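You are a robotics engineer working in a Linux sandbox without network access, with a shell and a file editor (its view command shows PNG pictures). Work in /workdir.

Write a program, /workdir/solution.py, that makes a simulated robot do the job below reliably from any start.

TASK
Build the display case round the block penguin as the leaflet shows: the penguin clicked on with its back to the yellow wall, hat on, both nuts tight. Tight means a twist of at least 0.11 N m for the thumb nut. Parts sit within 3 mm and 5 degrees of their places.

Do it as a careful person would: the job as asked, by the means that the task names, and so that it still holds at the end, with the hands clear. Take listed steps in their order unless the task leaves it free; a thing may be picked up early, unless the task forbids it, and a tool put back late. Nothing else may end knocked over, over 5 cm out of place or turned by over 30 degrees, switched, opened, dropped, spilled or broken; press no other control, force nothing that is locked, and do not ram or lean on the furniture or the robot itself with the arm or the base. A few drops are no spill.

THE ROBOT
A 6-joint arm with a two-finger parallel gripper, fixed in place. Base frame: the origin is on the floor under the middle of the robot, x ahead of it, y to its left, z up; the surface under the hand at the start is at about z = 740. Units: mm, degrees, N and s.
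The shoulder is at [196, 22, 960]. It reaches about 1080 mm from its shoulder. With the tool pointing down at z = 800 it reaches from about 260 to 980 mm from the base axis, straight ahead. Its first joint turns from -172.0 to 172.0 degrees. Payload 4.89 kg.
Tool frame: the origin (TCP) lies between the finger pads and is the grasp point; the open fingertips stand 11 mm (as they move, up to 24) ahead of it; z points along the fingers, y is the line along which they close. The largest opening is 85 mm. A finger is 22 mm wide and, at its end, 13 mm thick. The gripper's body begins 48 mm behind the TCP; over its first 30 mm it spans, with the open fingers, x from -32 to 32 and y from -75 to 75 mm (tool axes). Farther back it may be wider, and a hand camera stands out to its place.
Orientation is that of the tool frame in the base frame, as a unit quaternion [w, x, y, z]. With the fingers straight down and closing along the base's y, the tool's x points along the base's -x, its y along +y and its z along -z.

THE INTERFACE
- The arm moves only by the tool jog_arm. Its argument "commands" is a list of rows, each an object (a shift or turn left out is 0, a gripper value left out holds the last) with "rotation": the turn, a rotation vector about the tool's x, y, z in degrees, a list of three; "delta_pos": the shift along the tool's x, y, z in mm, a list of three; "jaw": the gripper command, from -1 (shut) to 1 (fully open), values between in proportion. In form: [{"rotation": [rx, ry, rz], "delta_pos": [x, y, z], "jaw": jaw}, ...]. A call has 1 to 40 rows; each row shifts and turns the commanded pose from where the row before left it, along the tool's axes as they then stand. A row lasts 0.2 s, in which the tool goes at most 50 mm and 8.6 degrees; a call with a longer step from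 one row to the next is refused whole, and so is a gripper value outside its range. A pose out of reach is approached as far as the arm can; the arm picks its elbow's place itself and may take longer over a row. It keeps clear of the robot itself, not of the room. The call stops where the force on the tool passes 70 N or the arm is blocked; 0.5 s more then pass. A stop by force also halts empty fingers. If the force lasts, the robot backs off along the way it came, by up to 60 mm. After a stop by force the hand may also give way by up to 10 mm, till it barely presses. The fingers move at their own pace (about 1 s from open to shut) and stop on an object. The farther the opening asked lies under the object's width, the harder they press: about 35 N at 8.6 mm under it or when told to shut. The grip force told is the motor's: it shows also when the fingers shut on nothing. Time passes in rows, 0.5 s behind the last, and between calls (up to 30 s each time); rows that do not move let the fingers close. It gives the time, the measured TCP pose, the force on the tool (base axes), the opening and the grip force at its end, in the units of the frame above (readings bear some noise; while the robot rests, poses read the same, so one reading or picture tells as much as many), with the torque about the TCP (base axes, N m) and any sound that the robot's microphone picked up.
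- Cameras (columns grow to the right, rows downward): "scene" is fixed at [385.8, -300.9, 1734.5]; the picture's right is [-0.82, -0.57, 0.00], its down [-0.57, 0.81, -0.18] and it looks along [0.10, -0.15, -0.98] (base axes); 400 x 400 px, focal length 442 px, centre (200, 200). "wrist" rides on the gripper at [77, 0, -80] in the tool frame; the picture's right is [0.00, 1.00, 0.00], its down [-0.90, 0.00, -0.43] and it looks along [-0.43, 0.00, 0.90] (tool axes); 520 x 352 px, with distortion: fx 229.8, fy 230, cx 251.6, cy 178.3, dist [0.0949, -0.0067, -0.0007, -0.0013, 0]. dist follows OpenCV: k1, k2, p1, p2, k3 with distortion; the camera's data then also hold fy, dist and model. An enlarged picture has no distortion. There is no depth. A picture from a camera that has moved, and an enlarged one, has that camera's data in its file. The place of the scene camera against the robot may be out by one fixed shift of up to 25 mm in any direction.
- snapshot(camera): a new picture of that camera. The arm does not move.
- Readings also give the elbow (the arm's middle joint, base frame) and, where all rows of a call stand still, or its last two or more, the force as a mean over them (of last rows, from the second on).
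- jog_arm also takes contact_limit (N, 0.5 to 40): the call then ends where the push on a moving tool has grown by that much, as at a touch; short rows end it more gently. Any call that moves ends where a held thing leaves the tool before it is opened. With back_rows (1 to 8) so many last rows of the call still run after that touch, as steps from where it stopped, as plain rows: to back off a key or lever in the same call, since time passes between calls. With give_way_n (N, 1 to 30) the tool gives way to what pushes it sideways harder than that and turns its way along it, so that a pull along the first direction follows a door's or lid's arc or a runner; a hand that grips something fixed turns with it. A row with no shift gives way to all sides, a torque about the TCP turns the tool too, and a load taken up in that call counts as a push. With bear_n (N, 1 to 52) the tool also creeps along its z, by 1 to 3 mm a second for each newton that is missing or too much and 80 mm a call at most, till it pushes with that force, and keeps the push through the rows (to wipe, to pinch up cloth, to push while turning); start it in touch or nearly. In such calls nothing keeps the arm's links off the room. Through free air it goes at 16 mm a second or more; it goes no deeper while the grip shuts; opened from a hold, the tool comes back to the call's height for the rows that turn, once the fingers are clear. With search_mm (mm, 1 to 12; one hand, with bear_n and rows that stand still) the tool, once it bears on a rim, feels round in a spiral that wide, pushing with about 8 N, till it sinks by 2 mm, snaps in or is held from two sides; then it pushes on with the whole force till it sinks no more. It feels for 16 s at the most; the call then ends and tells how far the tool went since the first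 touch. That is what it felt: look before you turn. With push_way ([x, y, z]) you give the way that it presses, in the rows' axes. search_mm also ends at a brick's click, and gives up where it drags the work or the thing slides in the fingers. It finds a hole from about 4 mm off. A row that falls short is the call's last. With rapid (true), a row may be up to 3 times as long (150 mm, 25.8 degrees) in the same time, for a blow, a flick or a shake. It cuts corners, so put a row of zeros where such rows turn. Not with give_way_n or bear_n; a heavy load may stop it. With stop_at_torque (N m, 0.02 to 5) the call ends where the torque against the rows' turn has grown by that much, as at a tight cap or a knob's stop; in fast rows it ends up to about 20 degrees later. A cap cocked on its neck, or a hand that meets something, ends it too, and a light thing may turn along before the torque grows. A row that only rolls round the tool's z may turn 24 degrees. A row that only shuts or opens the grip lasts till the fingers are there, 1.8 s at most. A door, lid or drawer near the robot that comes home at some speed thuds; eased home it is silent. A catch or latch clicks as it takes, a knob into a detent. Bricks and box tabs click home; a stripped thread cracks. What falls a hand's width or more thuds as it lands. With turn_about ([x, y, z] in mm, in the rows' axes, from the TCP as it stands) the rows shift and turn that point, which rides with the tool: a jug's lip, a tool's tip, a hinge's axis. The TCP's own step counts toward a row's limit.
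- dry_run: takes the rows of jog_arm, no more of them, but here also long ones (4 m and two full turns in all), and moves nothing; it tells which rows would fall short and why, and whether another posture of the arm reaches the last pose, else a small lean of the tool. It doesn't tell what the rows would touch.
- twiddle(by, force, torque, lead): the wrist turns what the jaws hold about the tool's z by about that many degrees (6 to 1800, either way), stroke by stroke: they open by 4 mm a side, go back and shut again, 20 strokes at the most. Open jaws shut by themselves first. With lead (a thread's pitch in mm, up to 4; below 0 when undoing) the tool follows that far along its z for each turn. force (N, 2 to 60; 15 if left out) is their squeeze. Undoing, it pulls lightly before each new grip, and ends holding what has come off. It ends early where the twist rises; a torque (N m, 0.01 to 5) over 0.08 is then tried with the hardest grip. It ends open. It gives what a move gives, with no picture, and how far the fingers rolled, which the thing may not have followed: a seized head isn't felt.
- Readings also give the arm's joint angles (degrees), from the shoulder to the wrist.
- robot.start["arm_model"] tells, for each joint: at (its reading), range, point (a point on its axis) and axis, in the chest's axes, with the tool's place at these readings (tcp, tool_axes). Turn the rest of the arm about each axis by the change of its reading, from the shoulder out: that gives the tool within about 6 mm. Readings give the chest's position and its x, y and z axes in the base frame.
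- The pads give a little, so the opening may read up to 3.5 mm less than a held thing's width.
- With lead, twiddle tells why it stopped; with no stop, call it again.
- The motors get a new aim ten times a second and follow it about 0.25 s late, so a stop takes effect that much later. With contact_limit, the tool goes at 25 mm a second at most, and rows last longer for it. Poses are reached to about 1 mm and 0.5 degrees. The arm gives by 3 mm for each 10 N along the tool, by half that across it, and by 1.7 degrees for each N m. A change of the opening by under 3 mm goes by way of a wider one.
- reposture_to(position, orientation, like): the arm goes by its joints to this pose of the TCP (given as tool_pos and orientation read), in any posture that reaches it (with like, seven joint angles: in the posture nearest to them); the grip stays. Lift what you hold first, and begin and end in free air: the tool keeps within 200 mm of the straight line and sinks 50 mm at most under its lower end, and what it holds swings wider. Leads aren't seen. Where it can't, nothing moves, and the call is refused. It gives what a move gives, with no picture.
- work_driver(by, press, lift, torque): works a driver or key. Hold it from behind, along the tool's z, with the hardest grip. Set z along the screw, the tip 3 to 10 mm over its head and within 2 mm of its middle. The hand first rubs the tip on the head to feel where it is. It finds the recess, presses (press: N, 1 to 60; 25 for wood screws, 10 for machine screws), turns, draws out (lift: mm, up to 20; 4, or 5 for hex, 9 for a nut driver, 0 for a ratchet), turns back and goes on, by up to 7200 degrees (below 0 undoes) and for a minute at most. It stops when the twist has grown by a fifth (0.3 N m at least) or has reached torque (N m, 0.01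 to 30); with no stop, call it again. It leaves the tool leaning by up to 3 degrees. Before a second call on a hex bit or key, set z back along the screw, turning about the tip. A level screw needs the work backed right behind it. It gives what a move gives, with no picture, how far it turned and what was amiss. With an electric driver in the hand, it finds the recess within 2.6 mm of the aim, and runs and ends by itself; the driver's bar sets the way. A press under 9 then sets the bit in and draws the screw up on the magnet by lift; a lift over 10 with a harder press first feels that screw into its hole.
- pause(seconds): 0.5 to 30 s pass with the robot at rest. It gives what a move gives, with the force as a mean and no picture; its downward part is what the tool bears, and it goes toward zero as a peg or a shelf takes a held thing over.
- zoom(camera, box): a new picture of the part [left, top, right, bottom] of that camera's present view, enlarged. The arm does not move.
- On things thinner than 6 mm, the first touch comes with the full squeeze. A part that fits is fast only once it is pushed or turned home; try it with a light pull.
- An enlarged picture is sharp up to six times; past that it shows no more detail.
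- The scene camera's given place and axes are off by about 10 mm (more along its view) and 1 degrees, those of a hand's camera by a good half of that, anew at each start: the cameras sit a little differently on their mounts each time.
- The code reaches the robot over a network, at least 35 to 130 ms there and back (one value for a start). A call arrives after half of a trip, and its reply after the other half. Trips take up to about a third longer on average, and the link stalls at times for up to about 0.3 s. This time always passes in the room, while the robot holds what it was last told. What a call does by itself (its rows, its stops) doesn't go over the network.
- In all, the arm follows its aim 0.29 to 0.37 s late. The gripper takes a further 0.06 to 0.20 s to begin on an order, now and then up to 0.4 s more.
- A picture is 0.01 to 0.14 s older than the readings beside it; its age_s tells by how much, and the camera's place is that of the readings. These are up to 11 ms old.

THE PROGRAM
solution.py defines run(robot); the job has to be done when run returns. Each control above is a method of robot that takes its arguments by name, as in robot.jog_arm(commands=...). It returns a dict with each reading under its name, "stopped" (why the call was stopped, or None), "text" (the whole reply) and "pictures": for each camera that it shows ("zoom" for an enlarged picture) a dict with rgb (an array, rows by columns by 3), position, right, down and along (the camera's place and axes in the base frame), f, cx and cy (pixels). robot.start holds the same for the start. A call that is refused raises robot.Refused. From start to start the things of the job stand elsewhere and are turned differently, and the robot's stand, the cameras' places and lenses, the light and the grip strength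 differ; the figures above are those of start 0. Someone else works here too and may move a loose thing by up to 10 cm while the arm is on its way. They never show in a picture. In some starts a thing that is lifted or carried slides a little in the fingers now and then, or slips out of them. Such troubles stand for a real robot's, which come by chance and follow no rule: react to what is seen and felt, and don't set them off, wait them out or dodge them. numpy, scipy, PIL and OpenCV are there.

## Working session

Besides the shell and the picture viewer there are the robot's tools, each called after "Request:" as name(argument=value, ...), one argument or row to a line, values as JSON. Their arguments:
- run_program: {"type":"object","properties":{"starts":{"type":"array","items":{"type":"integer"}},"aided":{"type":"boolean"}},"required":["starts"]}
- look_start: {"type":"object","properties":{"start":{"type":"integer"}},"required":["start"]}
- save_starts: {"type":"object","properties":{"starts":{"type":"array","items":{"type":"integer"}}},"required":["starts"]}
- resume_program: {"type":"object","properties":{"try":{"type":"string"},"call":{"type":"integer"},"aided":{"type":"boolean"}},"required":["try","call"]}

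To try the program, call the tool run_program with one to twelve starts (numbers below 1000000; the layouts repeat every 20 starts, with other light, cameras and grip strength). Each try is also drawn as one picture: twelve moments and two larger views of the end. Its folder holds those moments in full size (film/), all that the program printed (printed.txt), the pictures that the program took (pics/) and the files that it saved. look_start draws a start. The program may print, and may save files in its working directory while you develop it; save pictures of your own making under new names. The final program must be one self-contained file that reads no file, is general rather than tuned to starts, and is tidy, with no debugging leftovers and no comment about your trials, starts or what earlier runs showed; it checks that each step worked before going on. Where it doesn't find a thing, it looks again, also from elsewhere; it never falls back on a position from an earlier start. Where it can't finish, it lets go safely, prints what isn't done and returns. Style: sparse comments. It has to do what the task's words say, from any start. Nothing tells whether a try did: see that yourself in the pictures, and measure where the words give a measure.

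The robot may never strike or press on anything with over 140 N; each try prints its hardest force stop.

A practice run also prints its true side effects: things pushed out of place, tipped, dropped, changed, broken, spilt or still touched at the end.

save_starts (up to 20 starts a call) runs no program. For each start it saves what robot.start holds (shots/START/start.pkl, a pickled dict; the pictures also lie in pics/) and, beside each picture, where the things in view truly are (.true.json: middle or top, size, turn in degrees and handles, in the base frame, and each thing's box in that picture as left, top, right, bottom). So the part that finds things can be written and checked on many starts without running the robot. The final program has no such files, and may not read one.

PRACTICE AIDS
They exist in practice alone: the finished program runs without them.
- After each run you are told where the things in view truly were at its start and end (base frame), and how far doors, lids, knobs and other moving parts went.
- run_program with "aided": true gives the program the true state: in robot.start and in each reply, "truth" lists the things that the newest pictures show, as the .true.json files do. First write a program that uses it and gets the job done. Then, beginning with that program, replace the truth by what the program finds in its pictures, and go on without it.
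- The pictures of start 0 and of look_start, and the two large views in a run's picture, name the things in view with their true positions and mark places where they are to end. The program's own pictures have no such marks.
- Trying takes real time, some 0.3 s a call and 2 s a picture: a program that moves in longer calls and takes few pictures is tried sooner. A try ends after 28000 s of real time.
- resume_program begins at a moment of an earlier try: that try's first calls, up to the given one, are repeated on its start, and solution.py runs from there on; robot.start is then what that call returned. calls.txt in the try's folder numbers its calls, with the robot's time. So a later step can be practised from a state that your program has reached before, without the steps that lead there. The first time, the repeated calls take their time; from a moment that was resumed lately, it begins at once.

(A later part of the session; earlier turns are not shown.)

```bash
cd /workdir && cat src/c_fit.py src/d_find.py; cat dbg.py t13.py
```

```text
# ---------------------------------------------------------------- pictures and edge fitting

class View:
    """A wrist picture, with the hand's pose and the camera's corrected mount."""

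    def __init__(self, picture, camera, opening):
        self.camera, self.opening = camera, opening
        self.rgb = np.asarray(picture['rgb'], np.float32)
        self.smooth = cv2.GaussianBlur(self.rgb, (0, 0), 0.7)
        self.f, self.c = picture['f'], np.array([picture['cx'], picture['cy']]) - 0.5
        self.stated = stated_pose(picture)

    @property
    def hand(self):
        return self.stated @ inv(self.camera.on_hand)

    @property
    def pose(self):
        return self.stated @ self.camera.error

    @property
    def eye(self):
        return self.pose[:3, 3]

    def project(self, P):
        X = apply(inv(self.pose), P)
        return X[..., :2] / np.maximum(X[..., 2:], 1e-3) * self.f + self.c

    def rays(self, uv):
        d = (np.asarray(uv, float) - self.c) / self.f
        return np.concatenate([d, np.ones_like(d[..., :1])], -1) @ self.pose[:3, :3].T

    def on_plane(self, uv, z):
        d = self.rays(uv)
        return self.eye + d * (z - self.eye[2]) / d[..., 2:]

    def inside(self, uv, margin=2):
        h, w = self.rgb.shape[:2]
        return (uv.min(-1) > margin) & (uv[..., 0] < w - 1 - margin) & (uv[..., 1] < h - 1 - margin)

    def unhidden(self, P, others=()):
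        free = np.ones(len(P), bool)
        for model, T in [(hand_model(round(self.opening), False), self.hand), *others]:
            free &= model.cast(apply(inv(T), self.eye), apply(inv(T), P), 0.6).min(1) > 1
        return free


def stated_pose(picture):
    u, _, vt = np.linalg.svd(np.array([picture['right'], picture['down'], picture['along']], float).T)
    return frame(picture['position'], u @ vt)


def sample(image, uv):
    uv = uv.astype(np.float32)
    return cv2.remap(image, uv[..., 0], uv[..., 1], cv2.INTER_LINEAR, borderMode=cv2.BORDER_REPLICATE)


def visible_edges(model, T, view, others, ground):
    """Edge points to be seen: index, outward direction and the colour step (zero if unknown)."""
    eye = apply(inv(T), view.eye)
    S = model.samples
    ray = unit(S[:, :3] - eye)
    front1, front2 = (ray * S[:, 6:9]).sum(1) < 0, (ray * S[:, 9:12]).sum(1) < 0
    outline = front1 != front2
    crease = front1 & front2 & (S[:, 13] > 0) & ((S[:, 6:9] * S[:, 9:12]).sum(1) < 0.5)
    index = np.flatnonzero((outline | crease) & view.inside(view.project(apply(T, S[:, :3])), 4)
                           & (np.abs((ray * S[:, 3:6]).sum(1)) < 0.995))
    S, ray, outline = S[index], ray[index], outline[index]
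    P, own = S[:, :3], S[:, 12].astype(int)
    out = unit(np.cross(ray, S[:, 3:6]))
    out *= np.sign((out * (S[:, 6:9] + S[:, 9:12])).sum(1) + 1e-9)[:, None]
    inner, outer = model.cast(eye, P - 0.03 * out), model.cast(eye, P + 0.03 * out)
    reach = np.linalg.norm(P - eye, axis=1)
    keep = np.isfinite(inner.min(1)) & (inner.argmin(1) == own) & ((outer.min(1) - 1) * reach > -0.8)
    behind = np.where(np.isfinite(outer.min(1)), model.colours[outer.argmin(1)], ground or '')
    apart = (np.minimum(outer.min(1), 9) - 1) * reach > 1.5
    step = np.array([colour_step(a, b) for a, b in zip(model.colours[own], behind)]).reshape(-1, 3)
    step[~outline] = 0
    keep &= step.any(1) | ((S[:, 13] > 0) & (apart | ~outline)) | ((behind == '') & outline)
    keep &= view.unhidden(apply(T, P), others)
    return index[keep], out[keep], step[keep]


class Profiles:
    """The edge strength across each visible model edge, and how a change of pose moves it."""

    def __init__(self, model, T, view, reach, pivot, others, ground):
        self.index, out, step = visible_edges(model, T, view, others, ground)
        S = model.samples[self.index]
        to_camera = inv(view.pose) @ T
        X = apply(to_camera, S[:, :3])
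        uv = view.project(apply(T, S[:, :3]))
        along = unit(view.project(apply(T, S[:, :3] + 0.1 * S[:, 3:6])) - uv)
        normal = along[:, ::-1] * [1, -1]
        normal *= np.sign(((view.project(apply(T, S[:, :3] + 0.1 * out)) - uv) * normal).sum(1))[:, None]
        self.pixel = X[:, 2] / view.f
        self.uv, self.normal = uv, normal
        g = np.c_[normal, -(normal * X[:, :2]).sum(1) / X[:, 2]]
        h = g @ (to_camera @ pivot)[:3, :3]
        self.J = np.c_[h, np.radians(np.cross(apply(inv(pivot), S[:, :3]), h)), -g, -np.radians(np.cross(X, g))]
        self.offsets = np.linspace(-reach, reach, 81)
        if not len(S):
            self.strength = np.zeros((0, 81))
            return
        at = uv[:, None] + normal[:, None] * (self.offsets / self.pixel[:, None])[..., None]
        half = np.maximum(0.7, reach / 60 / self.pixel)[:, None, None] * normal[:, None]
        change = sum(sample(view.smooth, at - half + k * along[:, None])
                     - sample(view.smooth, at + half + k * along[:, None]) for k in (-2, 0, 2)) / 3
        known = step.any(1)[:, None]
        strength = np.where(known, np.maximum((change * step[:, None]).sum(2), 0), np.linalg.norm(change, axis=2))
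        self.strength = strength * view.inside(at, 1)


class Fit:
    def __init__(self, T, share, count, spread):
        self.T, self.share, self.count, self.spread = T, share, count, spread

    def good(self, share=0.6, count=25):
        return self.share >= share and self.count >= count

    def merit(self):
        return self.share * self.count


def best_shift(J, strength, offsets, sigma):
    """The pose change that lays most edges on strong picture edges, by a shrinking random search."""
    rng = np.random.default_rng(0)
    cell = offsets[1] - offsets[0]
    score = strength / (0.5 * strength.max(1, keepdims=True) + 0.5 * strength + 5)
    rows = np.arange(len(J))
    pool, spread = np.zeros((1, 6)), np.minimum(sigma, 0.5 * offsets[-1] / (np.sqrt((J ** 2).mean(0)) + 1e-9))
    for width, count in ((5, 2500), (5, 800), (3, 800), (3, 600), (1, 500), (1, 400)):
        table = ndimage.uniform_filter1d(ndimage.maximum_filter1d(score, width, axis=1), 3, axis=1)
        table = np.pad(table, ((0, 0), (1, 1)))
        pool = np.vstack([pool, pool[rng.integers(len(pool), size=count)] + rng.normal(size=(count, 6)) * spread])
        at = np.clip(np.rint((pool @ J.T - offsets[0]) / cell).astype(int) + 1, 0, table.shape[1] - 1)
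        total = table[rows, at].mean(1) - 0.002 * ((pool / sigma) ** 2).sum(1)
        pool, spread = pool[np.argsort(-total)[:12]], spread * 0.5
    return pool[0]


def nearest_peaks(strength, offsets, expected, width):
    left, mid, right = strength[:, :-2], strength[:, 1:-1], strength[:, 2:]
    peak = (mid >= left) & (mid > right) & (mid > 3)
    where = offsets[1:-1] + (offsets[1] - offsets[0]) * 0.5 * (right - left) / np.maximum(2 * mid - left - right, 1e-6)
    merit = peak * mid * np.exp(-0.5 * ((where - expected[:, None]) / width[:, None]) ** 2)
    rows, k = np.arange(len(mid)), merit.argmax(1)
    return where[rows, k], np.where(merit[rows, k] > 0.05, mid[rows, k], 0)


def fit_edges(model, T, views, sigma, reach=3.0, pivot=np.eye(4), others=(), ground='board', prior=None,
              calibrate=False, tight=0.25):
    """Fits the model's pose to the pictures. sigma bounds shift and turn in the pivot's axes."""
    sigma = np.maximum(sigma, 1e-3)
    prior, camera = T if prior is None else prior, views[0].camera
    free = 12 if calibrate else 6
    weight0 = 1 / np.r_[sigma, 6, 6, 6, 1, 1, 1][:free] ** 2
    stages = [(reach, True)] * (reach > 1.6) + [(reach / 2.5, True)] * (reach > 5)
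    stages += [(min(reach, 2.0), False), (1.2, False)]
    for span, search in stages:
        sets = [Profiles(model, T, v, span, pivot, others, ground) for v in views]
        J, strength, pixel = [np.concatenate([getattr(s, k) for s in sets]) for k in ('J', 'strength', 'pixel')]
        if len(J) < 8:
            return Fit(T, 0.0, 0, np.full(6, np.inf))
        offsets, J = sets[0].offsets, J[:, :free]
        D, E = inv(pivot) @ inv(T) @ prior @ pivot, inv(camera.error)
        home = np.r_[D[:3, 3], rotvec(D), E[:3, 3], rotvec(E)][:free]
        delta = np.zeros(free)
        if search and not calibrate:
            few = slice(None, None, len(J) // 500 + 1)
            delta[:6] = best_shift(J[few], strength[few], offsets, sigma)
        first = span / 2 if calibrate else max(span / 6, 0.4)
        for width in np.geomspace(first, tight if span < 2.1 else first / 2, 6):
            width = np.hypot(width, 0.4 * pixel)
            where, height = nearest_peaks(strength, offsets, J @ delta, 1.5 * width)
            miss = (where - J @ delta) / width
            w = height / (height + 12) / (1 + miss ** 2) ** 2 / (0.3 ** 2 + pixel ** 2)
            H = J.T @ (J * w[:, None]) + np.diag(weight0)
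            delta = np.linalg.solve(H, J.T @ (w * where) + weight0 * home)
        T = T @ pivot @ frame(delta[:3], rot(delta[3:6])) @ inv(pivot)
        if calibrate:
            camera.error = camera.error @ frame(delta[6:9], rot(delta[9:]))
    hit = (height > 4) & (np.abs(where - J @ delta) < np.hypot(1.4 * tight, 0.7 * pixel))
    return Fit(T, hit.mean(), int(hit.sum()), np.sqrt(np.diag(np.linalg.inv(H)))[:6])


# ---------------------------------------------------------------- finding things by colour

SHADES = dict(dark=0, gold=1, hole=1, red=2, wood=3, board=4, floor=4, white=4, peg=4, metal=5, pane=6)
TELLING = np.array([1, 1, 1, 1, 0.3, 0.3, 1])


def ramp(x, zero, one):
    return np.clip((x - zero) / (one - zero), 0, 1)


def guess_white(view):
    pixels = view.smooth[::4, ::4].reshape(-1, 3)
    pixels = pixels[pixels.sum(1) > np.median(pixels.sum(1))]
    tint = np.ptp(pixels, axis=1) / pixels.max(1)
    return np.median(pixels[tint < np.percentile(tint, 40)], axis=0)


def silhouette(view, points, grow=0):
    mask = np.zeros(view.rgb.shape[:2], np.uint8)
    points = points[apply(inv(view.pose), points)[:, 2] > 5]
    if len(points) > 2:
        hull = cv2.convexHull(np.rint(np.clip(view.project(points), -4000, 4000)).astype(np.int32))
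        cv2.fillConvexPoly(mask, hull, 1)
        if grow:
            cv2.polylines(mask, [hull], True, 1, 2 * grow + 1)
    return mask > 0


class Shades:
    """How much each pixel looks like each material, and where that is not owed to known things."""

    def __init__(self, view, white, known=(), held=()):
        self.view, self.blurs = view, {}
        c = view.smooth / white
        level = c.max(2) + 0.03
        warm, red = (c[..., 0] - c[..., 2]) / level, (c[..., 0] - c[..., 1]) / level
        plain, lit = ramp(np.abs(warm), 0.2, 0.1), ramp(level, 0.42, 0.6)
        cyan = cv2.blur(0.41 * warm - red, (3, 3))
        grey = np.log(c.mean(2) + 0.05)
        slope = np.tensordot([1j, 1], np.gradient(grey - cv2.GaussianBlur(grey, (0, 0), 2.5)), 1)
        grain = ndimage.uniform_filter(slope ** 2 / (np.abs(slope) ** 2 + 0.012 ** 2), int(view.f / 40) | 1)
        self.grain = (grain / (np.abs(grain) + 1e-6)).astype(np.complex64).ravel()
        self.maps = np.array([
            (1 - lit) * ramp(warm, 0.5, 0.3),
            ramp(warm, 0.36, 0.5) * ramp(red, 0.45, 0.33) * ramp(level, 0.12, 0.25),
            ramp(red, 0.25, 0.42),
            ramp(warm, 0.1, 0.2) * ramp(warm, 0.6, 0.45) * ramp(level, 0.3, 0.5),
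            plain * lit,
            ramp(np.abs(warm), 0.3, 0.2) * ramp(level, 0.2, 0.35) * ramp(np.abs(grain), 0.1, 0.5),
            ramp(level, 0.3, 0.45) * ramp(warm, 0.3, 0.2) * ramp(cyan - np.median(cyan), 0.007, 0.017)], np.float32)
        self.open = np.ones_like(self.maps)
        solids = [(apply(T, s.points), s.colour) for model, T in known for s in model.solids]
        for P, colour in sorted(solids, key=lambda s: s[0][:, 2].max() + 999 * (s[1] == 'pane')):
            if colour != 'pane':
                self.open[:, silhouette(view, P)] = np.ptp(P[:, 2]) < 30
            near = silhouette(view, P, int(4 * view.f / np.linalg.norm(P[0] - view.eye)) + 1)
            self.open[SHADES[colour], near] = 0
            self.open[SHADES['metal'], near] *= colour == 'pane'
        for model, T in [(hand_model(round(view.opening), False), view.hand), *held]:
            for s in model.solids:
                self.open[:, silhouette(view, apply(T, s.points), 3)] = 0
        self.open[:, [0, -1]] = self.open[:, :, [0, -1]] = 0
        self.maps *= self.open

    def blurred(self, shade, size):
        if (shade, size) not in self.blurs:
            self.blurs[shade, size] = cv2.blur(self.maps[shade], (size, size)).ravel()
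        return self.blurs[shade, size]

    def pixels(self, X):
        h, w = self.open.shape[1:]
        scale = self.view.f / np.maximum(X[..., 2], 1)
        u, v = (np.clip(X[..., k] * scale + self.view.c[k] + 0.5, 0, n - 1).astype(int) for k, n in enumerate((w, h)))
        return v * w + u


def match_board(shades, middle):
    """Matches the plain board, its racks and the wood round it to the picture laid flat."""
    cell = 5.0
    plan = lattice(np.arange(-66, 67) * cell, np.arange(-37, 38) * cell)
    inset = (BOARD_HALF - np.abs(plan[..., :2])).min(2)
    pattern = np.where(inset < 0, -1, np.where(inset < 30, 1, 0.2))
    to_rack = RACKS.depth(plan.reshape(-1, 3) + [0, 0, 5])[:, RACKS.colours == 'wood'].min(1).reshape(inset.shape)
    pattern = np.where(to_rack < 2.5, -4, np.where(to_rack < 16, 2.4, pattern))
    ground = lattice(np.arange(-126, 127) * cell, np.arange(-97, 98) * cell)
    plain = (shades.maps[SHADES['board']] - shades.maps[SHADES['wood']]).ravel()
    found = []
    for yaw in range(0, 360, 3):
        T = shift(*middle) @ turn(z=yaw)
        flat = plain[shades.pixels(apply(inv(shades.view.pose) @ T, ground))]
        _, score, _, at = cv2.minMaxLoc(cv2.matchTemplate(flat, pattern.astype(np.float32), cv2.TM_CCORR))
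        found.append((score / np.abs(pattern).sum(), T @ shift(*(np.array(at) - 60) * cell)))
    return max(found, key=lambda f: f[0])


class Appearance:
    """A model's surface points with their shades, and for many ways of seeing it their weights and a rim round it."""

    def __init__(self, model):
        spacing = np.sqrt(len(model.surface(model.radius / 8)[0]) / 400) * model.radius / 8
        points, normals, colours = model.surface(spacing)
        z, angle = np.linspace(-0.995, 0.995, 160), np.arange(160) * 2.39996
        self.ways = np.c_[np.sqrt(1 - z ** 2) * np.cos(angle), np.sqrt(1 - z ** 2) * np.sin(angle), z]
        eyes = model.centre + 9 * model.radius * self.ways
        weights = np.array([np.maximum(normals @ way, 0) * (model.cast(eye, points + 0.1 * normals).min(1) > 1)
                            for way, eye in zip(self.ways, eyes)], np.float32)
        self.points, self.shade = points.astype(np.float32), np.array([SHADES[c] for c in colours])
        which = np.unique(colours, return_inverse=True)[1]
        weights *= TELLING[self.shade] / np.sqrt(np.bincount(which, weights.mean(0))[which] + 0.1)
        weights *= (self.shade != SHADES['metal']) | (np.abs(normals[:, 2]) < 0.5)
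        self.weights, self.main = weights, np.bincount(self.shade, weights.sum(0)).argmax()
        self.rims = np.array([self.rim(model, way) for way in self.ways], np.float32)

    @staticmethod
    def rim(model, way, count=24):
        across = unit(np.cross(way, [0.6, 0.8, 0]))
        loop = model.corners[ConvexHull(model.corners @ np.c_[across, np.cross(way, across)]).vertices]
        sides = np.roll(loop, -1, 0) - loop
        ends = np.cumsum(np.linalg.norm(np.cross(sides, way), axis=1))
        at = np.interp((np.arange(count) + 0.5) / count * ends[-1], np.r_[0, ends], np.arange(len(loop) + 1))
        k = at.astype(int)
        return loop[k] + sides[k] * (at - k)[:, None] + unit(np.cross(sides[k], way)) * (4 + model.radius / 15)


appearance = functools.cache(Appearance)


def likeness(model, poses, shades):
    """For each pose, how well the colours agree with the model and end round it (0 to 1)."""
    if len(poses) > 3000:
        return np.concatenate([likeness(model, poses[i:i + 3000], shades) for i in range(0, len(poses), 3000)])
    look = appearance(model)
    agree, seen, whole, spill = np.zeros((4, len(poses)))
    for s in shades:
        M = (inv(s.view.pose) @ poses).astype(np.float32)
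        R, p = M[:, :3, :3].transpose(0, 2, 1), M[:, None, :3, 3]
        centre = model.centre @ R + p[:, 0]
        way = (np.einsum('nij,nj->ni', R, -centre) @ look.ways.T).argmax(1)
        at = s.pixels(look.points @ R + p)
        value, w = s.maps.ravel()[at + look.shade * s.grain.size], look.weights[way]
        if model is POST:  # it is told by the lines that run along it
            axis = unit(R[:, 2, :2] - centre[:, :2] / centre[:, 2:] * R[:, 2, 2:]) @ [1, -1j]
            value = value * np.maximum(-(s.grain[at] * axis[:, None].astype(np.complex64) ** 2).real, 0) ** 2
        shown = (w * s.open.ravel()[at + look.shade * s.grain.size]).sum(1)
        agree, seen, whole = agree + (w * value).sum(1), seen + shown, whole + w.sum(1) / len(shades)
        spill += shown * s.maps[look.main].ravel()[s.pixels(look.rims[way] @ R + p)].mean(1)
    return (agree - 0.7 * spill) / np.maximum(seen, 0.7 * whole)


def polish(model, T, shades, sigma, rounds=6):
    """The best pose near T by a shrinking random search; sigma is in the base's axes."""
    rng = np.random.default_rng(0)
    pool, sigma = T[None], np.array(sigma, float)
    for _ in range(rounds):
        tries = pool[rng.integers(len(pool), size=200)]
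        steps = rng.normal(size=(200, 6)) * sigma
        centres = tries[:, :3, :3] @ model.centre + tries[:, :3, 3] + steps[:, :3]
        tries[:, :3, :3] = rot(steps[:, 3:]) @ tries[:, :3, :3]
        tries[:, :3, 3] = centres - tries[:, :3, :3] @ model.centre
        pool = np.vstack([pool, tries])
        score = likeness(model, pool, shades)
        pool, sigma = pool[np.argsort(-score)[:8]], sigma * 0.65
    return score.max(), pool[0]


def search(model, attitudes, spots, shades, count, tilt=0.0):
    """The best few different poses, with the model's middle over one of the spots (on their ground)."""
    main, poses = appearance(model).main, []
    for R in attitudes:
        middles = spots + [0, 0, ((model.centre - model.corners) @ R[2]).max()]
        promise = np.zeros(len(spots))
        for s in shades:
            size = int(model.radius * s.view.f / np.linalg.norm(spots.mean(0) - s.view.eye)) + 1
            promise += s.blurred(main, size)[s.pixels(apply(inv(s.view.pose), middles))]
        middles = middles[np.argsort(-promise)[:min(int((promise > 0.05).sum()), 30000 // len(attitudes))]]
        poses.append(np.tile(frame(R=R), (len(middles), 1, 1)))
        poses[-1][:, :3, 3] = middles - R @ model.centre
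    poses, found, step = np.vstack(poses), [], model.radius / 10
    score = likeness(model, poses, shades) if len(poses) else []
    while len(found) < count and len(poses):
        T = poses[score.argmax()]
        found.append(polish(model, T, shades, [step, step, 1 + tilt / 3, tilt, tilt, 8]))
        apart = np.linalg.norm((poses - T) @ [*model.centre, 1], axis=1) > 0.6 * model.radius
        apart |= (poses[:, :3, :3] * T[:3, :3]).sum((1, 2)) < 2.7
        poses, score = poses[apart], score[apart]
    return sorted(found, key=lambda f: -f[0])


# ======== debug hooks
import pickle, time, traceback
np.set_printoptions(precision=2, suppress=True, linewidth=200)
DBG = dict(n=0, views=0, truth=None, t=0, calls=0, fits=[])
LOG = open('log.txt', 'w')
TRUE_NAMES = dict(CLOSED='case plinth', PLINTH='case plinth', LID='case lid', PENGUIN='block penguin', HAT='red bobble hat', NUT='thumb nut', POST='corner post', PANE='acrylic pane')
def P6(T):
    return 'p=%s r=%s' % (T[:3, 3], rotvec(T))
def note(*a):
    print('[%3d %.0fs]' % (DBG['calls'], DBG['t']), *a, file=LOG, flush=True)
def _name(model):
    return ([k for k, v in globals().items() if v is model] + ['model'])[0]
def _versus(model, T, truth):
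    ts = [t for t in truth or [] if t['name'] == TRUE_NAMES.get(_name(model))]
    if not ts: return ''
    C = apply(T, model.corners); c = apply(T, model.centre)
    t = min(ts, key=lambda t: np.linalg.norm(t['centre'] - c))
    return 'ERR %s low %.1f yaw %.0f tilt %s' % ((c - t['centre']).round(1), C[:, 2].min() - t['foot_top_z'][0], wrap(yaw_of(T) - t["yaw"], SYMMETRY.get(model, 360)), t['tilt'])
def _overlay(m, T, v, others, ground, text):
    im = cv2.resize(v.rgb[:, :, ::-1].astype(np.uint8), None, fx=1.5, fy=1.5, interpolation=cv2.INTER_CUBIC)
    i, o, st = visible_edges(m, T, v, others, ground)
    for u, k in zip(v.project(apply(T, m.samples[i, :3])), st.any(1)):
        cv2.circle(im, tuple(np.rint(((u + .5) * 1.5 - .5) * 8).astype(int)), 7, (0, 255, 0) if k else (255, 0, 255), -1, cv2.LINE_AA, 3)
    cv2.putText(im, text, (3, im.shape[0] - 6), 0, 0.5, (0, 0, 255), 1)
    return im
def _report(tag, model, T0, f, views, others=(), ground='board'):
    DBG['n'] += 1; name = _name(model); D = inv(T0) @ f.T
    note('f%03d' % DBG['n'], tag, name, 'v', [v.id for v in views], '%.2f n%d' % (f.share, f.count), 'd', np.r_[D[:3, 3], rotvec(D)].round(1), 'at', f.T[:3, 3].round(1), 'yaw %.1f tilt %.1f' % (yaw_of(f.T), tilt_of(f.T)), _versus(model, f.T, views[-1].truth))
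    cv2.imwrite('f%03d_%s.jpg' % (DBG['n'], name), _overlay(model, f.T, views[-1], others, ground, '%s %s %.2f %d' % (tag, name, f.share, f.count)), [1, 85])
_fit = fit_edges
def fit_edges(model, T, views, sigma, reach=3.0, pivot=np.eye(4), others=(), ground='board', **kw):
    f = _fit(model, T, views, sigma, reach, pivot, others, ground, **kw)
    if DBG.get('group') is None: _report('fit', model, T, f, views, others, ground)
    else: DBG['group'].append((f, (model, T, f, views, others, ground)))
    return f
def _grouped(cls, name):
    inner = getattr(cls, name)
    def outer(self, *a, **k):
        DBG['group'] = g = []
        try: f = inner(self, *a, **k)
        finally: DBG['group'] = None
        for x, args in g:
            if x is f: _report(name, args[0], g[0][1][1], *args[2:])
        if name == 'check_hold': note('      shares', ' '.join('%.2f/%d' % (x.share, x.count) for x, _ in g))
        return f
    setattr(cls, name, outer)
def _traced(cls, name):
    inner = getattr(cls, name)
    def outer(self, *a, **k):
        note('>', name, *[x.name for x in a if isinstance(x, Part)]); t = time.process_time()
        try: r = inner(self, *a, **k)
        except Failed as e:
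            note('< FAILED', name, e); raise
        if name == 'survey':
            for p in (self.plinth, *self.parts):
                if p.T is not None and not p.placed and p.model not in (POST, PANE): note('   ', p.name, p.T[:3, 3].round(), round(yaw_of(p.T)), round(tilt_of(p.T)), _versus(p.model, p.T, sum([v.truth or [] for v in a[0]], [])))
        if name == 'calibrate': note('    camera', P6(self.camera.error), r)
        if name == 'plan' and r: note('    grasp merit %.1f open %d at %s lean %.0f' % (r.merit, r.opening, r.grip.pose[:3, 3].round(), lean_of(r.grip.pose)))
        if name == 'inspect': note('    placed', r)
        if time.process_time() - t > 3: note('<', name, 'cpu %.1f' % (time.process_time() - t))
        pickle.dump(dict(board=self.board, white=self.white, error=self.camera.error, parts={p.name: (p.T, p.placed) for p in (self.plinth, *self.parts)}), open('s%03d.pkl' % DBG['views'], 'wb'))
        return r
    setattr(cls, name, outer)
_top = globals().get('Job', Bench)
for _n in ('measure', 'check_hold'):
    if hasattr(_top, _n): _grouped(_top, _n)
for _n in ('survey', 'calibrate', 'examine', 'hunt', 'plan', 'pick', 'insert', 'set_down', 'tighten', 'release', 'inspect', 'recover', 'drag'):
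    if hasattr(_top, _n): _traced(_top, _n)
_check = Job.check_hold
def check_hold(self, view, *a):
    pickle.dump(dict(model=_name(self.held.model), width=self.width, first=self.first_hold, hold=self.hold, others=[(_name(m), T) for m, T in self.blockers(view.hand, self.held)]), open('h%03d.pkl' % view.id, 'wb'))
    return _check(self, view, *a)
Job.check_hold = check_hold
_search = search
def search(model, *a, **k):
    r = _search(model, *a, **k); note('      search', _name(model), ' '.join('%.2f' % s for s, _ in r)); return r
_shoot = Camera.shoot
def shoot(self, *a, **k):
    v = _shoot(self, *a, **k)
    DBG['views'] += 1; v.id = DBG['views']; v.truth = DBG['truth']
    pickle.dump(dict(rgb=v.rgb.astype(np.uint8), f=v.f, c=v.c, S=v.stated, opening=v.opening, on_hand=self.on_hand, error=self.error, at=self.arm.at, truth=DBG['truth']), open('v%03d.pkl' % v.id, 'wb'))
    return v
Camera.shoot = shoot
class Spy:
    def __init__(s, r):
        s.r = r; s.start = r.start; s.Refused = r.Refused; DBG['truth'] = r.start.get('truth')
    def __getattr__(s, k):
        def call(**kw):
            d = getattr(s.r, k)(**kw)
            DBG['calls'] += 1; DBG['t'] = d.get('t', DBG['t'])
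            if d.get('truth'): DBG['truth'] = d['truth']
            extra = {a: b for a, b in d.items() if not a.startswith('stopped') and a not in ('stopped', 'text', 't', 'tool_pos', 'orientation', 'force', 'torque', 'grip_width', 'grip_force', 'joint angles', 'elbow', "joints allow a turn about the tool's z of", 'chest position', 'chest axes', 'truth', 'pictures', 'mean force')}
            opts = {a: b for a, b in kw.items() if a != 'commands'}
            changed = abs(d.get('grip_width', DBG.get('w', 0)) - DBG.get('w', 0)) > 1; DBG['w'] = d.get('grip_width', DBG.get('w', 0))
            if 'tool_pos' in d and (changed or k not in ('jog_arm', 'zoom') or d['stopped'] or extra or np.linalg.norm(d['force']) > 4):
                note('   ', k, opts, '->', 'TOUCH' if 'changed by as much' in (d['stopped'] or '') else d['stopped'], d['tool_pos'], 'F', d.get('mean force', d['force']), 'M', d['torque'], 'w', d['grip_width'], d['grip_force'], extra or '')
            return d
        return call
_run = run
def run(robot):
    t, w = time.process_time(), time.time()
    try:
        _run(Spy(robot))
    except Exception:
        note(traceback.format_exc()); print("CRASH", traceback.format_exc().splitlines()[-1])
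    finally:
        print('cpu %.0f wall %.0f pics %d' % (time.process_time() - t, time.time() - w, DBG['views']))

DROPS = globals().get('DROPS', (0, 1, 2, 4, 5, 6, 8))
_travel = Job.travel
def travel(self, goal, opening=None):
    arm, part = self.arm, self.held
    if part is None or part not in self.to_drop: return _travel(self, goal, opening)
    self.to_drop.remove(part)
    up, over = self.aloft(arm.aim), self.aloft(goal)
    arm.move(up, step=20, settle=0)
    rows = arm.rows(up, over, 40); n = int(self.rng.integers(0, len(rows)))
    rows = rows[:n + 3] + [{}] * 3
    rows[max(n - 2, 0)]['jaw'] = jaw_for(self.width + 6)
    arm.read(self.robot.jog_arm(commands=rows)); arm.aim = arm.at.copy()
    raise Failed('TEST DROP')
Job.travel = travel
def _run(robot):
    job = Job(robot)
    job.take_stock()
    job.rng = np.random.default_rng(int(time.time()))
    job.to_drop = [job.parts[k] for k in DROPS]
    for part in job.parts[:max(DROPS) + 1]:
        try: job.assemble(part)
        except Stuck as e:
            print('STUCK', e); job.let_go()
            if part.model in (POST, LID, PENGUIN): break
    print('Not done:', [p.name for p in job.parts if not p.placed])
```

```bash
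cd /workdir && ls runs | tail -8 && cat s2.sh sl.sh && grep -n "HAT" runs/028_start4/log.txt | cut -c1-220 | sed -n 1,30p
```

```text
026_start30
027_start0
027_start30
027_start33
027_start34
028_start3
028_start4
028_start5
python3 sm.py $1 | sed -e 's/ [mPhI][6-9][0-9]\b//g; s/ [mPhI]100//g; s/!f[0-9]*([^)]*)/!/g; s/!\+/!/g; s/\[[0-9]*\]\( \|$\|!\)/\1/g' | cut -c1-${2:-420}
# short log
grep -v -e search -e shares -e 'fit PLINTH' -e 'fit BOARD' -e '> plan' -e '> release' runs/$1/log.txt | sed -e "s/np.float64//; s/{'contact_limit': \([0-9]*\)}/cl\1/; s/jog_arm //; s/ M \[[^]]*\]//; s/  */ /g" | cut -c1-${2:-190}
7:[ 12 18s]       search HAT 0.86 0.84 0.51 0.42 0.39 0.38 0.33 0.32
34:[ 33 60s]       search HAT 0.85 0.85 0.47 0.39 0.39 0.38 0.38 0.33
104:[ 96 222s] f037 measure HAT v [28, 29] 0.61 n286 d [ 0.7 -0.7 -0.8  0.   0.   2.2] at [ 709.2 -316.4  746.8] yaw 44.4 tilt 0.0 ERR [ 0.2  0.6 -1.2] low -1.2 yaw -1 tilt 0
105:[ 96 222s]       search HAT 0.94 0.93 0.53 0.47 0.41
106:[ 96 222s] f038 measure HAT v [28, 29] 0.61 n289 d [-0.  -0.   0.  -0.  -0.   0.1] at [ 709.2 -316.4  746.8] yaw 44.4 tilt 0.0 ERR [ 0.2  0.6 -1.2] low -1.2 yaw -1 tilt 0
112:[100 239s] f039 fit HAT v [30] 0.65 n153 d [-0.8  0.3 -0.   0.  -0.   0. ] at [ 708.4 -316.8  746.8] yaw 44.4 tilt 0.0 ERR [-0.6  0.2 -1.2] low -1.2 yaw -1 tilt 0
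114:[103 244s] f040 fit HAT v [31] 0.67 n123 d [-0.  -0.1 -0.   0.  -0.  -0.1] at [ 709.  -316.5  747.1] yaw 44.5 tilt 0.3 ERR [ 0.1  0.5 -0.9] low -1.1 yaw -1 tilt 0
121:[115 269s]       search HAT 0.87 0.81 0.68 0.68 0.67 0.66
122:[115 269s] f041 measure HAT v [32, 33, 34] 0.92 n650 d [ 0.9 -0.9 -0.4 -2.3 -4.1 -2.2] at [ 670.3 -325.6  746.8] yaw 52.7 tilt 0.0 ERR [ 0.3 -0.6 -1.2] low -1.2 yaw -0 tilt 0
123:[115 269s] f042 measure HAT v [32, 33, 34] 0.92 n654 d [ 1.9  0.4 -0.1  3.3 -5.8  9.6] at [ 670.3 -325.6  746.8] yaw 52.8 tilt 0.0 ERR [ 0.3 -0.6 -1.2] low -1.2 yaw -0 tilt 0
124:[115 269s] f043 measure HAT v [32, 33, 34] 0.90 n422 d [ -4.   -3.9   3.1 -21.5  22.1   1.3] at [ 670.5 -325.2  765.3] yaw -37.2 tilt 2.1 ERR [ 0.4 -0.6 -6.7] low -7.1 yaw -0 tilt 0
125:[115 269s] f044 measure HAT v [32, 33, 34] 0.90 n422 d [ -3.4  -2.7   2.9 -26.   19.6  -5.8] at [ 670.5 -325.2  765.3] yaw -127.1 tilt 2.0 ERR [ 0.4 -0.6 -6.7] low -7.1 yaw -0 tilt 0
127:[121 290s] f045 measure HAT v [35, 36] 0.61 n287 d [ 0.2  0.7 -0.1  0.  -0.  -0.3] at [ 669.9 -325.   746.7] yaw 52.5 tilt 0.0 ERR [-0.1 -0.  -1.3] low -1.3 yaw -0 tilt 0
128:[121 290s]       search HAT 0.95 0.92 0.76 0.74 0.73
129:[121 290s] f046 measure HAT v [35, 36] 0.60 n284 d [ 0. -0.  0.  0. -0. -0.] at [ 669.9 -325.   746.7] yaw 52.5 tilt 0.0 ERR [-0.1 -0.  -1.3] low -1.3 yaw -0 tilt 0
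130:[121 290s] f047 measure HAT v [35, 36] 0.61 n286 d [ 0.5 -1.4  0.7 -4.1  1.7  0.4] at [ 669.9 -325.   746.7] yaw 52.5 tilt 0.0 ERR [-0.1 -0.  -1.3] low -1.3 yaw -0 tilt 0
131:[121 290s] f048 measure HAT v [35, 36] 0.61 n286 d [-0.5  2.4  2.2  3.5  3.4 -7.4] at [ 669.9 -325.   746.7] yaw -37.5 tilt 0.0 ERR [-0.1 -0.  -1.3] low -1.3 yaw -0 tilt 0
132:[121 290s] f049 measure HAT v [35, 36] 0.73 n229 d [-3.3  1.1  0.8  7.2 15.6  1.9] at [ 670.4 -326.1  765.2] yaw 52.7 tilt 4.2 ERR [ 0.1 -0.3 -6.8] low -7.6 yaw -0 tilt 0
139:[125 317s] f050 fit HAT v [37] 0.34 n80 d [-0.7 -1.2  0.   0.   0.   0.1] at [ 670.5 -326.4  746.7] yaw 52.7 tilt 0.0 ERR [ 0.5 -1.4 -1.3] low -1.3 yaw -0 tilt 0
144:[132 329s] f051 measure HAT v [38, 39] 0.69 n327 d [-0.8 -1.1 -0.5 -0.  -0.   0.3] at [ 670.3 -326.4  746.2] yaw 52.9 tilt 0.0 ERR [ 0.3 -1.4 -1.8] low -1.8 yaw -0 tilt 0
145:[132 329s]       search HAT 0.94 0.93 0.74 0.72 0.71
146:[132 329s] f052 measure HAT v [38, 39] 0.70 n330 d [ 0.  0.  0. -0.  0. -0.] at [ 670.3 -326.4  746.2] yaw 52.8 tilt 0.0 ERR [ 0.3 -1.4 -1.8] low -1.8 yaw -0 tilt 0
147:[132 329s] f053 measure HAT v [38, 39] 0.71 n333 d [-0.9 -0.6  0.4  1.5  4.7 -1.7] at [ 670.3 -326.4  746.2] yaw -37.1 tilt 0.0 ERR [ 0.3 -1.4 -1.8] low -1.8 yaw -0 tilt 0
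148:[132 329s] f054 measure HAT v [38, 39] 0.70 n329 d [-0.3  2.1  0.9  7.5  0.3 -1.2] at [ 670.3 -326.4  746.2] yaw 52.9 tilt 0.0 ERR [ 0.3 -1.4 -1.8] low -1.8 yaw -0 tilt 0
149:[132 329s] f055 measure HAT v [38, 39] 0.71 n220 d [-2.1  1.3  1.3 14.6 11.4 -1.1] at [ 670.3 -326.5  764.5] yaw 52.7 tilt 4.8 ERR [ 0.1 -0.5 -7.5] low -8.4 yaw -0 tilt 0
155:[136 353s] f056 fit HAT v [40] 0.22 n50 d [ 0.5  0.9  0.   0.   0.  -0.1] at [ 671.3 -325.9  746.2] yaw -37.3 tilt 0.0 ERR [ 1.3 -0.9 -1.8] low -1.8 yaw -0 tilt 0
160:[143 365s] f057 measure HAT v [41, 42] 0.68 n322 d [-0.2  0.3  0.8  0.  -0.  -0.1] at [ 670.3 -326.   747. ] yaw -37.2 tilt 0.0 ERR [ 0.3 -1.  -1. ] low -1.0 yaw -0 tilt 0
161:[143 365s]       search HAT 0.93 0.91 0.74 0.72 0.70
162:[143 365s] f058 measure HAT v [41, 42] 0.68 n322 d [-0.  0.  0.  0. -0.  0.] at [ 670.3 -326.   747. ] yaw -37.2 tilt 0.0 ERR [ 0.3 -1.  -1. ] low -1.0 yaw -0 tilt 0
163:[143 365s] f059 measure HAT v [41, 42] 0.69 n325 d [-1.6  2.  -1.2  9.1  2.4 -0.1] at [ 670.3 -326.   747. ] yaw 52.8 tilt 0.0 ERR [ 0.3 -1.  -1. ] low -1.0 yaw -0 tilt 0
```

```bash
cd /workdir && python3 -c "
import cv2,numpy as np
d='runs/028_start4/'
ims=[cv2.imread(d+n) for n in ['f037_HAT.jpg','f039_HAT.jpg','f050_HAT.jpg','f051_HAT.jpg']]
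cv2.imwrite('v/a.png',np.vstack([np.hstack(ims[:2]),np.hstack(ims[2:])]))
"
```

```text
(no output)
```

View /workdir/v/a.png

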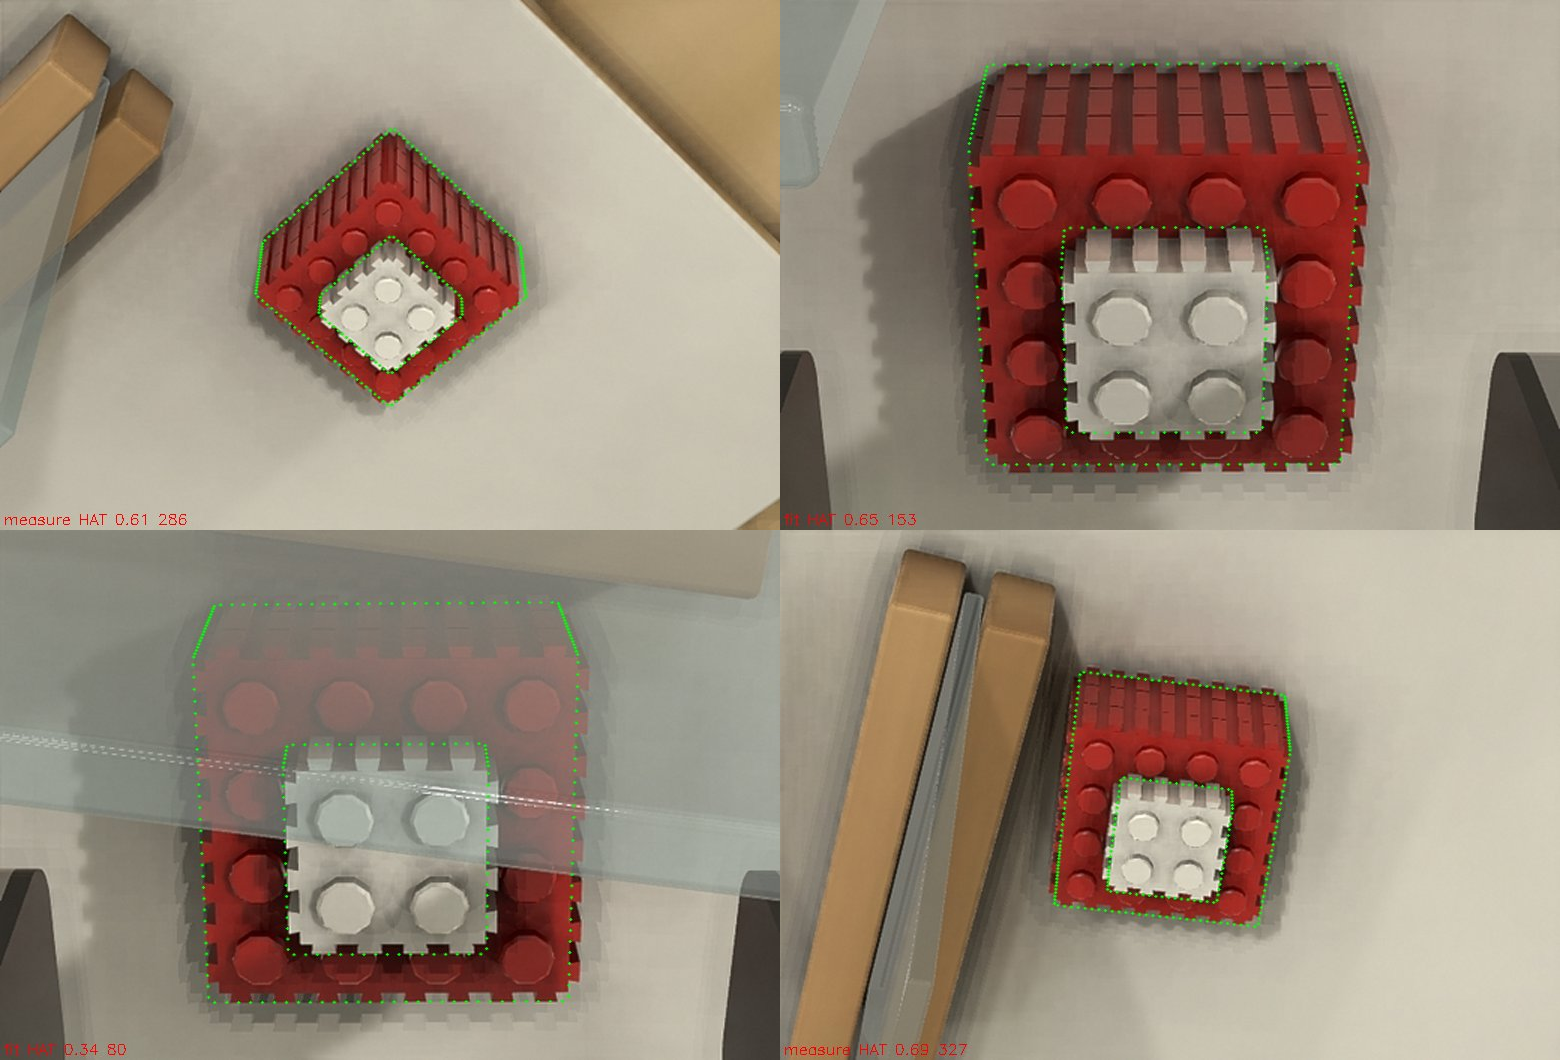

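```bash
cd /workdir && sh sl.sh 028_start3 200 | grep -n -A22 "> pick right pane" | tail -42
```

```text
242-[378 875s] {} -> None [679.8, -259.7, 946.4] F [-0.33, 0.01, 0.01] w 21.2 0.1 
243-[380 878s] f126 fit PANE v [105] 0.90 n148 d [ 0.4 0.6 0. -0. 0. -0.2] at [ 673.2 -254. 746.3] yaw -135.8 tilt 3.8 ERR [-0.4 -0.3 -1.3] low -1.9 yaw -1 tilt 4
244-[382 883s] {} -> None [679.3, -258.2, 849.2] F [-0.55, 0.25, 0.25] w 2.7 39.5 
245-[383 883s] f127 fit PANE v [106] 0.90 n93 d [-0.2 -0.1 0. -0. -0. -0. ] at [ 673.1 -253.6 746.4] yaw -135.5 tilt 3.9 ERR [-0.6 -0. -1.2] low -1.7 yaw -0 tilt 4
246-[384 886s] > insert right pane
247-[386 890s] {} -> None [665.8, -308.0, 1024.8] F [0.19, -0.05, 0.3] w 10.2 0.1 {'heard': 'thud'}
248-[386 890s] < FAILED insert TEST DROP
249-[386 890s] > recover right pane
250-[386 890s] > hunt right pane
251-[388 894s] {} -> None [638.5, -201.8, 946.7] F [-0.02, 0.04, 0.0] w 85.3 0.1 
252-[395 904s] f128 measure PANE v [107, 108, 109] 0.76 n434 d [ 0. 5.2 -0.9 5.7 4.8 -7.4] at [ 681.4 -251.4 766.1] yaw 44.5 tilt 35.5 ERR [ 2.6 -1.8 1.4] low 0.2 yaw -1 tilt 38
253-[395 904s] f129 measure PANE v [107, 108, 109] 0.38 n181 d [ -2.6 -15.3 0.3 -7. 7.3 3.1] at [ 709.5 -268.1 742.6] yaw 170.4 tilt 8.7 ERR [ 5.1 7.1 -13.5] low -27.5 yaw -55 tilt 38
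254-[395 904s] f130 measure PANE v [107, 108, 109] 0.34 n161 d [ 14.9 10.8 14.8 12.7 -10. 15.2] at [ 702. -279.7 749.1] yaw 129.2 tilt 5.5 ERR [ 0.3 -5.8 -6.7] low -19.8 yaw 84 tilt 38
255-[395 904s] f131 measure PANE v [107, 108, 109] 0.44 n212 d [-1.4 5.9 4.6 3.9 1.2 -9.9] at [ 716.1 -280.4 739.6] yaw -85.6 tilt 19.0 ERR [-14.8 11.8 -10.6] low -10.2 yaw 49 tilt 4
256-[395 904s] > examine right pane
257-[401 922s] f132 measure PANE v [110, 111] 0.88 n301 d [-0.7 4. -4.2 2.4 0.1 -0.4] at [ 676.9 -247.8 765. ] yaw 44.2 tilt 37.9 ERR [-0.7 0.6 -0.9] low -1.2 yaw -1 tilt 38
258-[401 922s] < hunt cpu 12.8
259-[401 922s] grasp merit -0.7 open 85 at [ 0. 19. 73.] lean 67
260-[401 922s] < plan cpu 13.8
261:[401 922s] > pick right pane
262-[405 947s] f133 fit PANE v [112] 0.73 n66 d [ 0.8 -0.9 0.7 0. -0.2 -0.2] at [ 678.3 -248.1 765. ] yaw 43.9 tilt 37.9 ERR [ 0.6 0.2 -0.9] low -1.2 yaw -1 tilt 38
263-[408 953s] {} -> None [704.0, -274.6, 829.4] F [-0.02, -0.01, 0.52] w 80.1 43.5 
264-[409 953s] f134 fit PANE v [113] 0.64 n67 d [ 0. -1.1 2.4 -0.1 -0.1 -0. ] at [ 679.1 -249.2 766.2] yaw 43.9 tilt 37.6 ERR [ 1.2 -0.8 0.4] low 0.1 yaw -1 tilt 38
265-[410 956s] > set_down right pane
266-[414 971s] cl4 -> TOUCH [841.2, -355.1, 812.3] F [-1.2, -0.1, 1.1] w 80.1 43.8 
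267-[415 972s] {} -> None [841.2, -355.1, 812.4] F [-0.12, -0.17, 0.11] w 85.4 0.1 
268-[417 980s] > examine front pane
269-[423 988s] f135 measure PANE v [114, 115] 0.92 n290 d [ 0.1 -1. -0.1 -3.9 -0.1 0. ] at [ 711.5 -292.8 746.4] yaw -135.4 tilt 3.9 ERR [-0.1 -0.2 -1.3] low -1.8 yaw -0 tilt 4
270-[423 988s] grasp merit 10.9 open 21 at [ 0. 0. 96.] lean 0
271-[423 988s] > pick front pane
272-[425 993s] {} -> None [718.8, -298.8, 946.3] F [-0.18, 0.06, 0.02] w 21.3 0.1 
273-[427 997s] f136 fit PANE v [116] 0.92 n149 d [ 0.2 0.2 0. -0. 0. -0.1] at [ 711.5 -293.1 746.4] yaw -135.5 tilt 3.9 ERR [-0.1 -0.5 -1.3] low -1.8 yaw -0 tilt 4
274-[429 1002s] {} -> None [716.9, -297.5, 842.3] F [-0.37, 0.32, 0.02] w 2.5 39.5 
275-[430 1002s] f137 fit PANE v [117] 0.86 n95 d [ 0.6 -0.2 0. -0.1 -0. -0.1] at [ 711.8 -293.3 746.2] yaw -135.5 tilt 3.9 ERR [-1.1 -0.9 -1.4] low -2.1 yaw -0 tilt 4
276-[431 1004s] > insert front pane
277-[433 1009s] {} -> None [688.6, -439.8, 1017.8] F [-0.17, -0.38, 0.14] w 10.0 0.1 {'heard': 'thud, thud'}
278-[433 1009s] < FAILED insert TEST DROP
279-[433 1009s] > recover front pane
280-[433 1009s] > hunt front pane
281-[435 1012s] {} -> None [729.8, -332.8, 946.6] F [0.28, 0.2, -0.34] w 85.1 0.0 
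282-[442 1021s] f138 measure PANE v [118, 119, 120] 0.95 n480 d [ 0.7 5. 1.8 2.4 -1. 7.5] at [ 801.5 -388.3 752.7] yaw -135.4 tilt 87.2 ERR [-0.2 -0. -1.6] low -1.7 yaw -0 tilt 87
283-[442 1021s] > examine front pane
```

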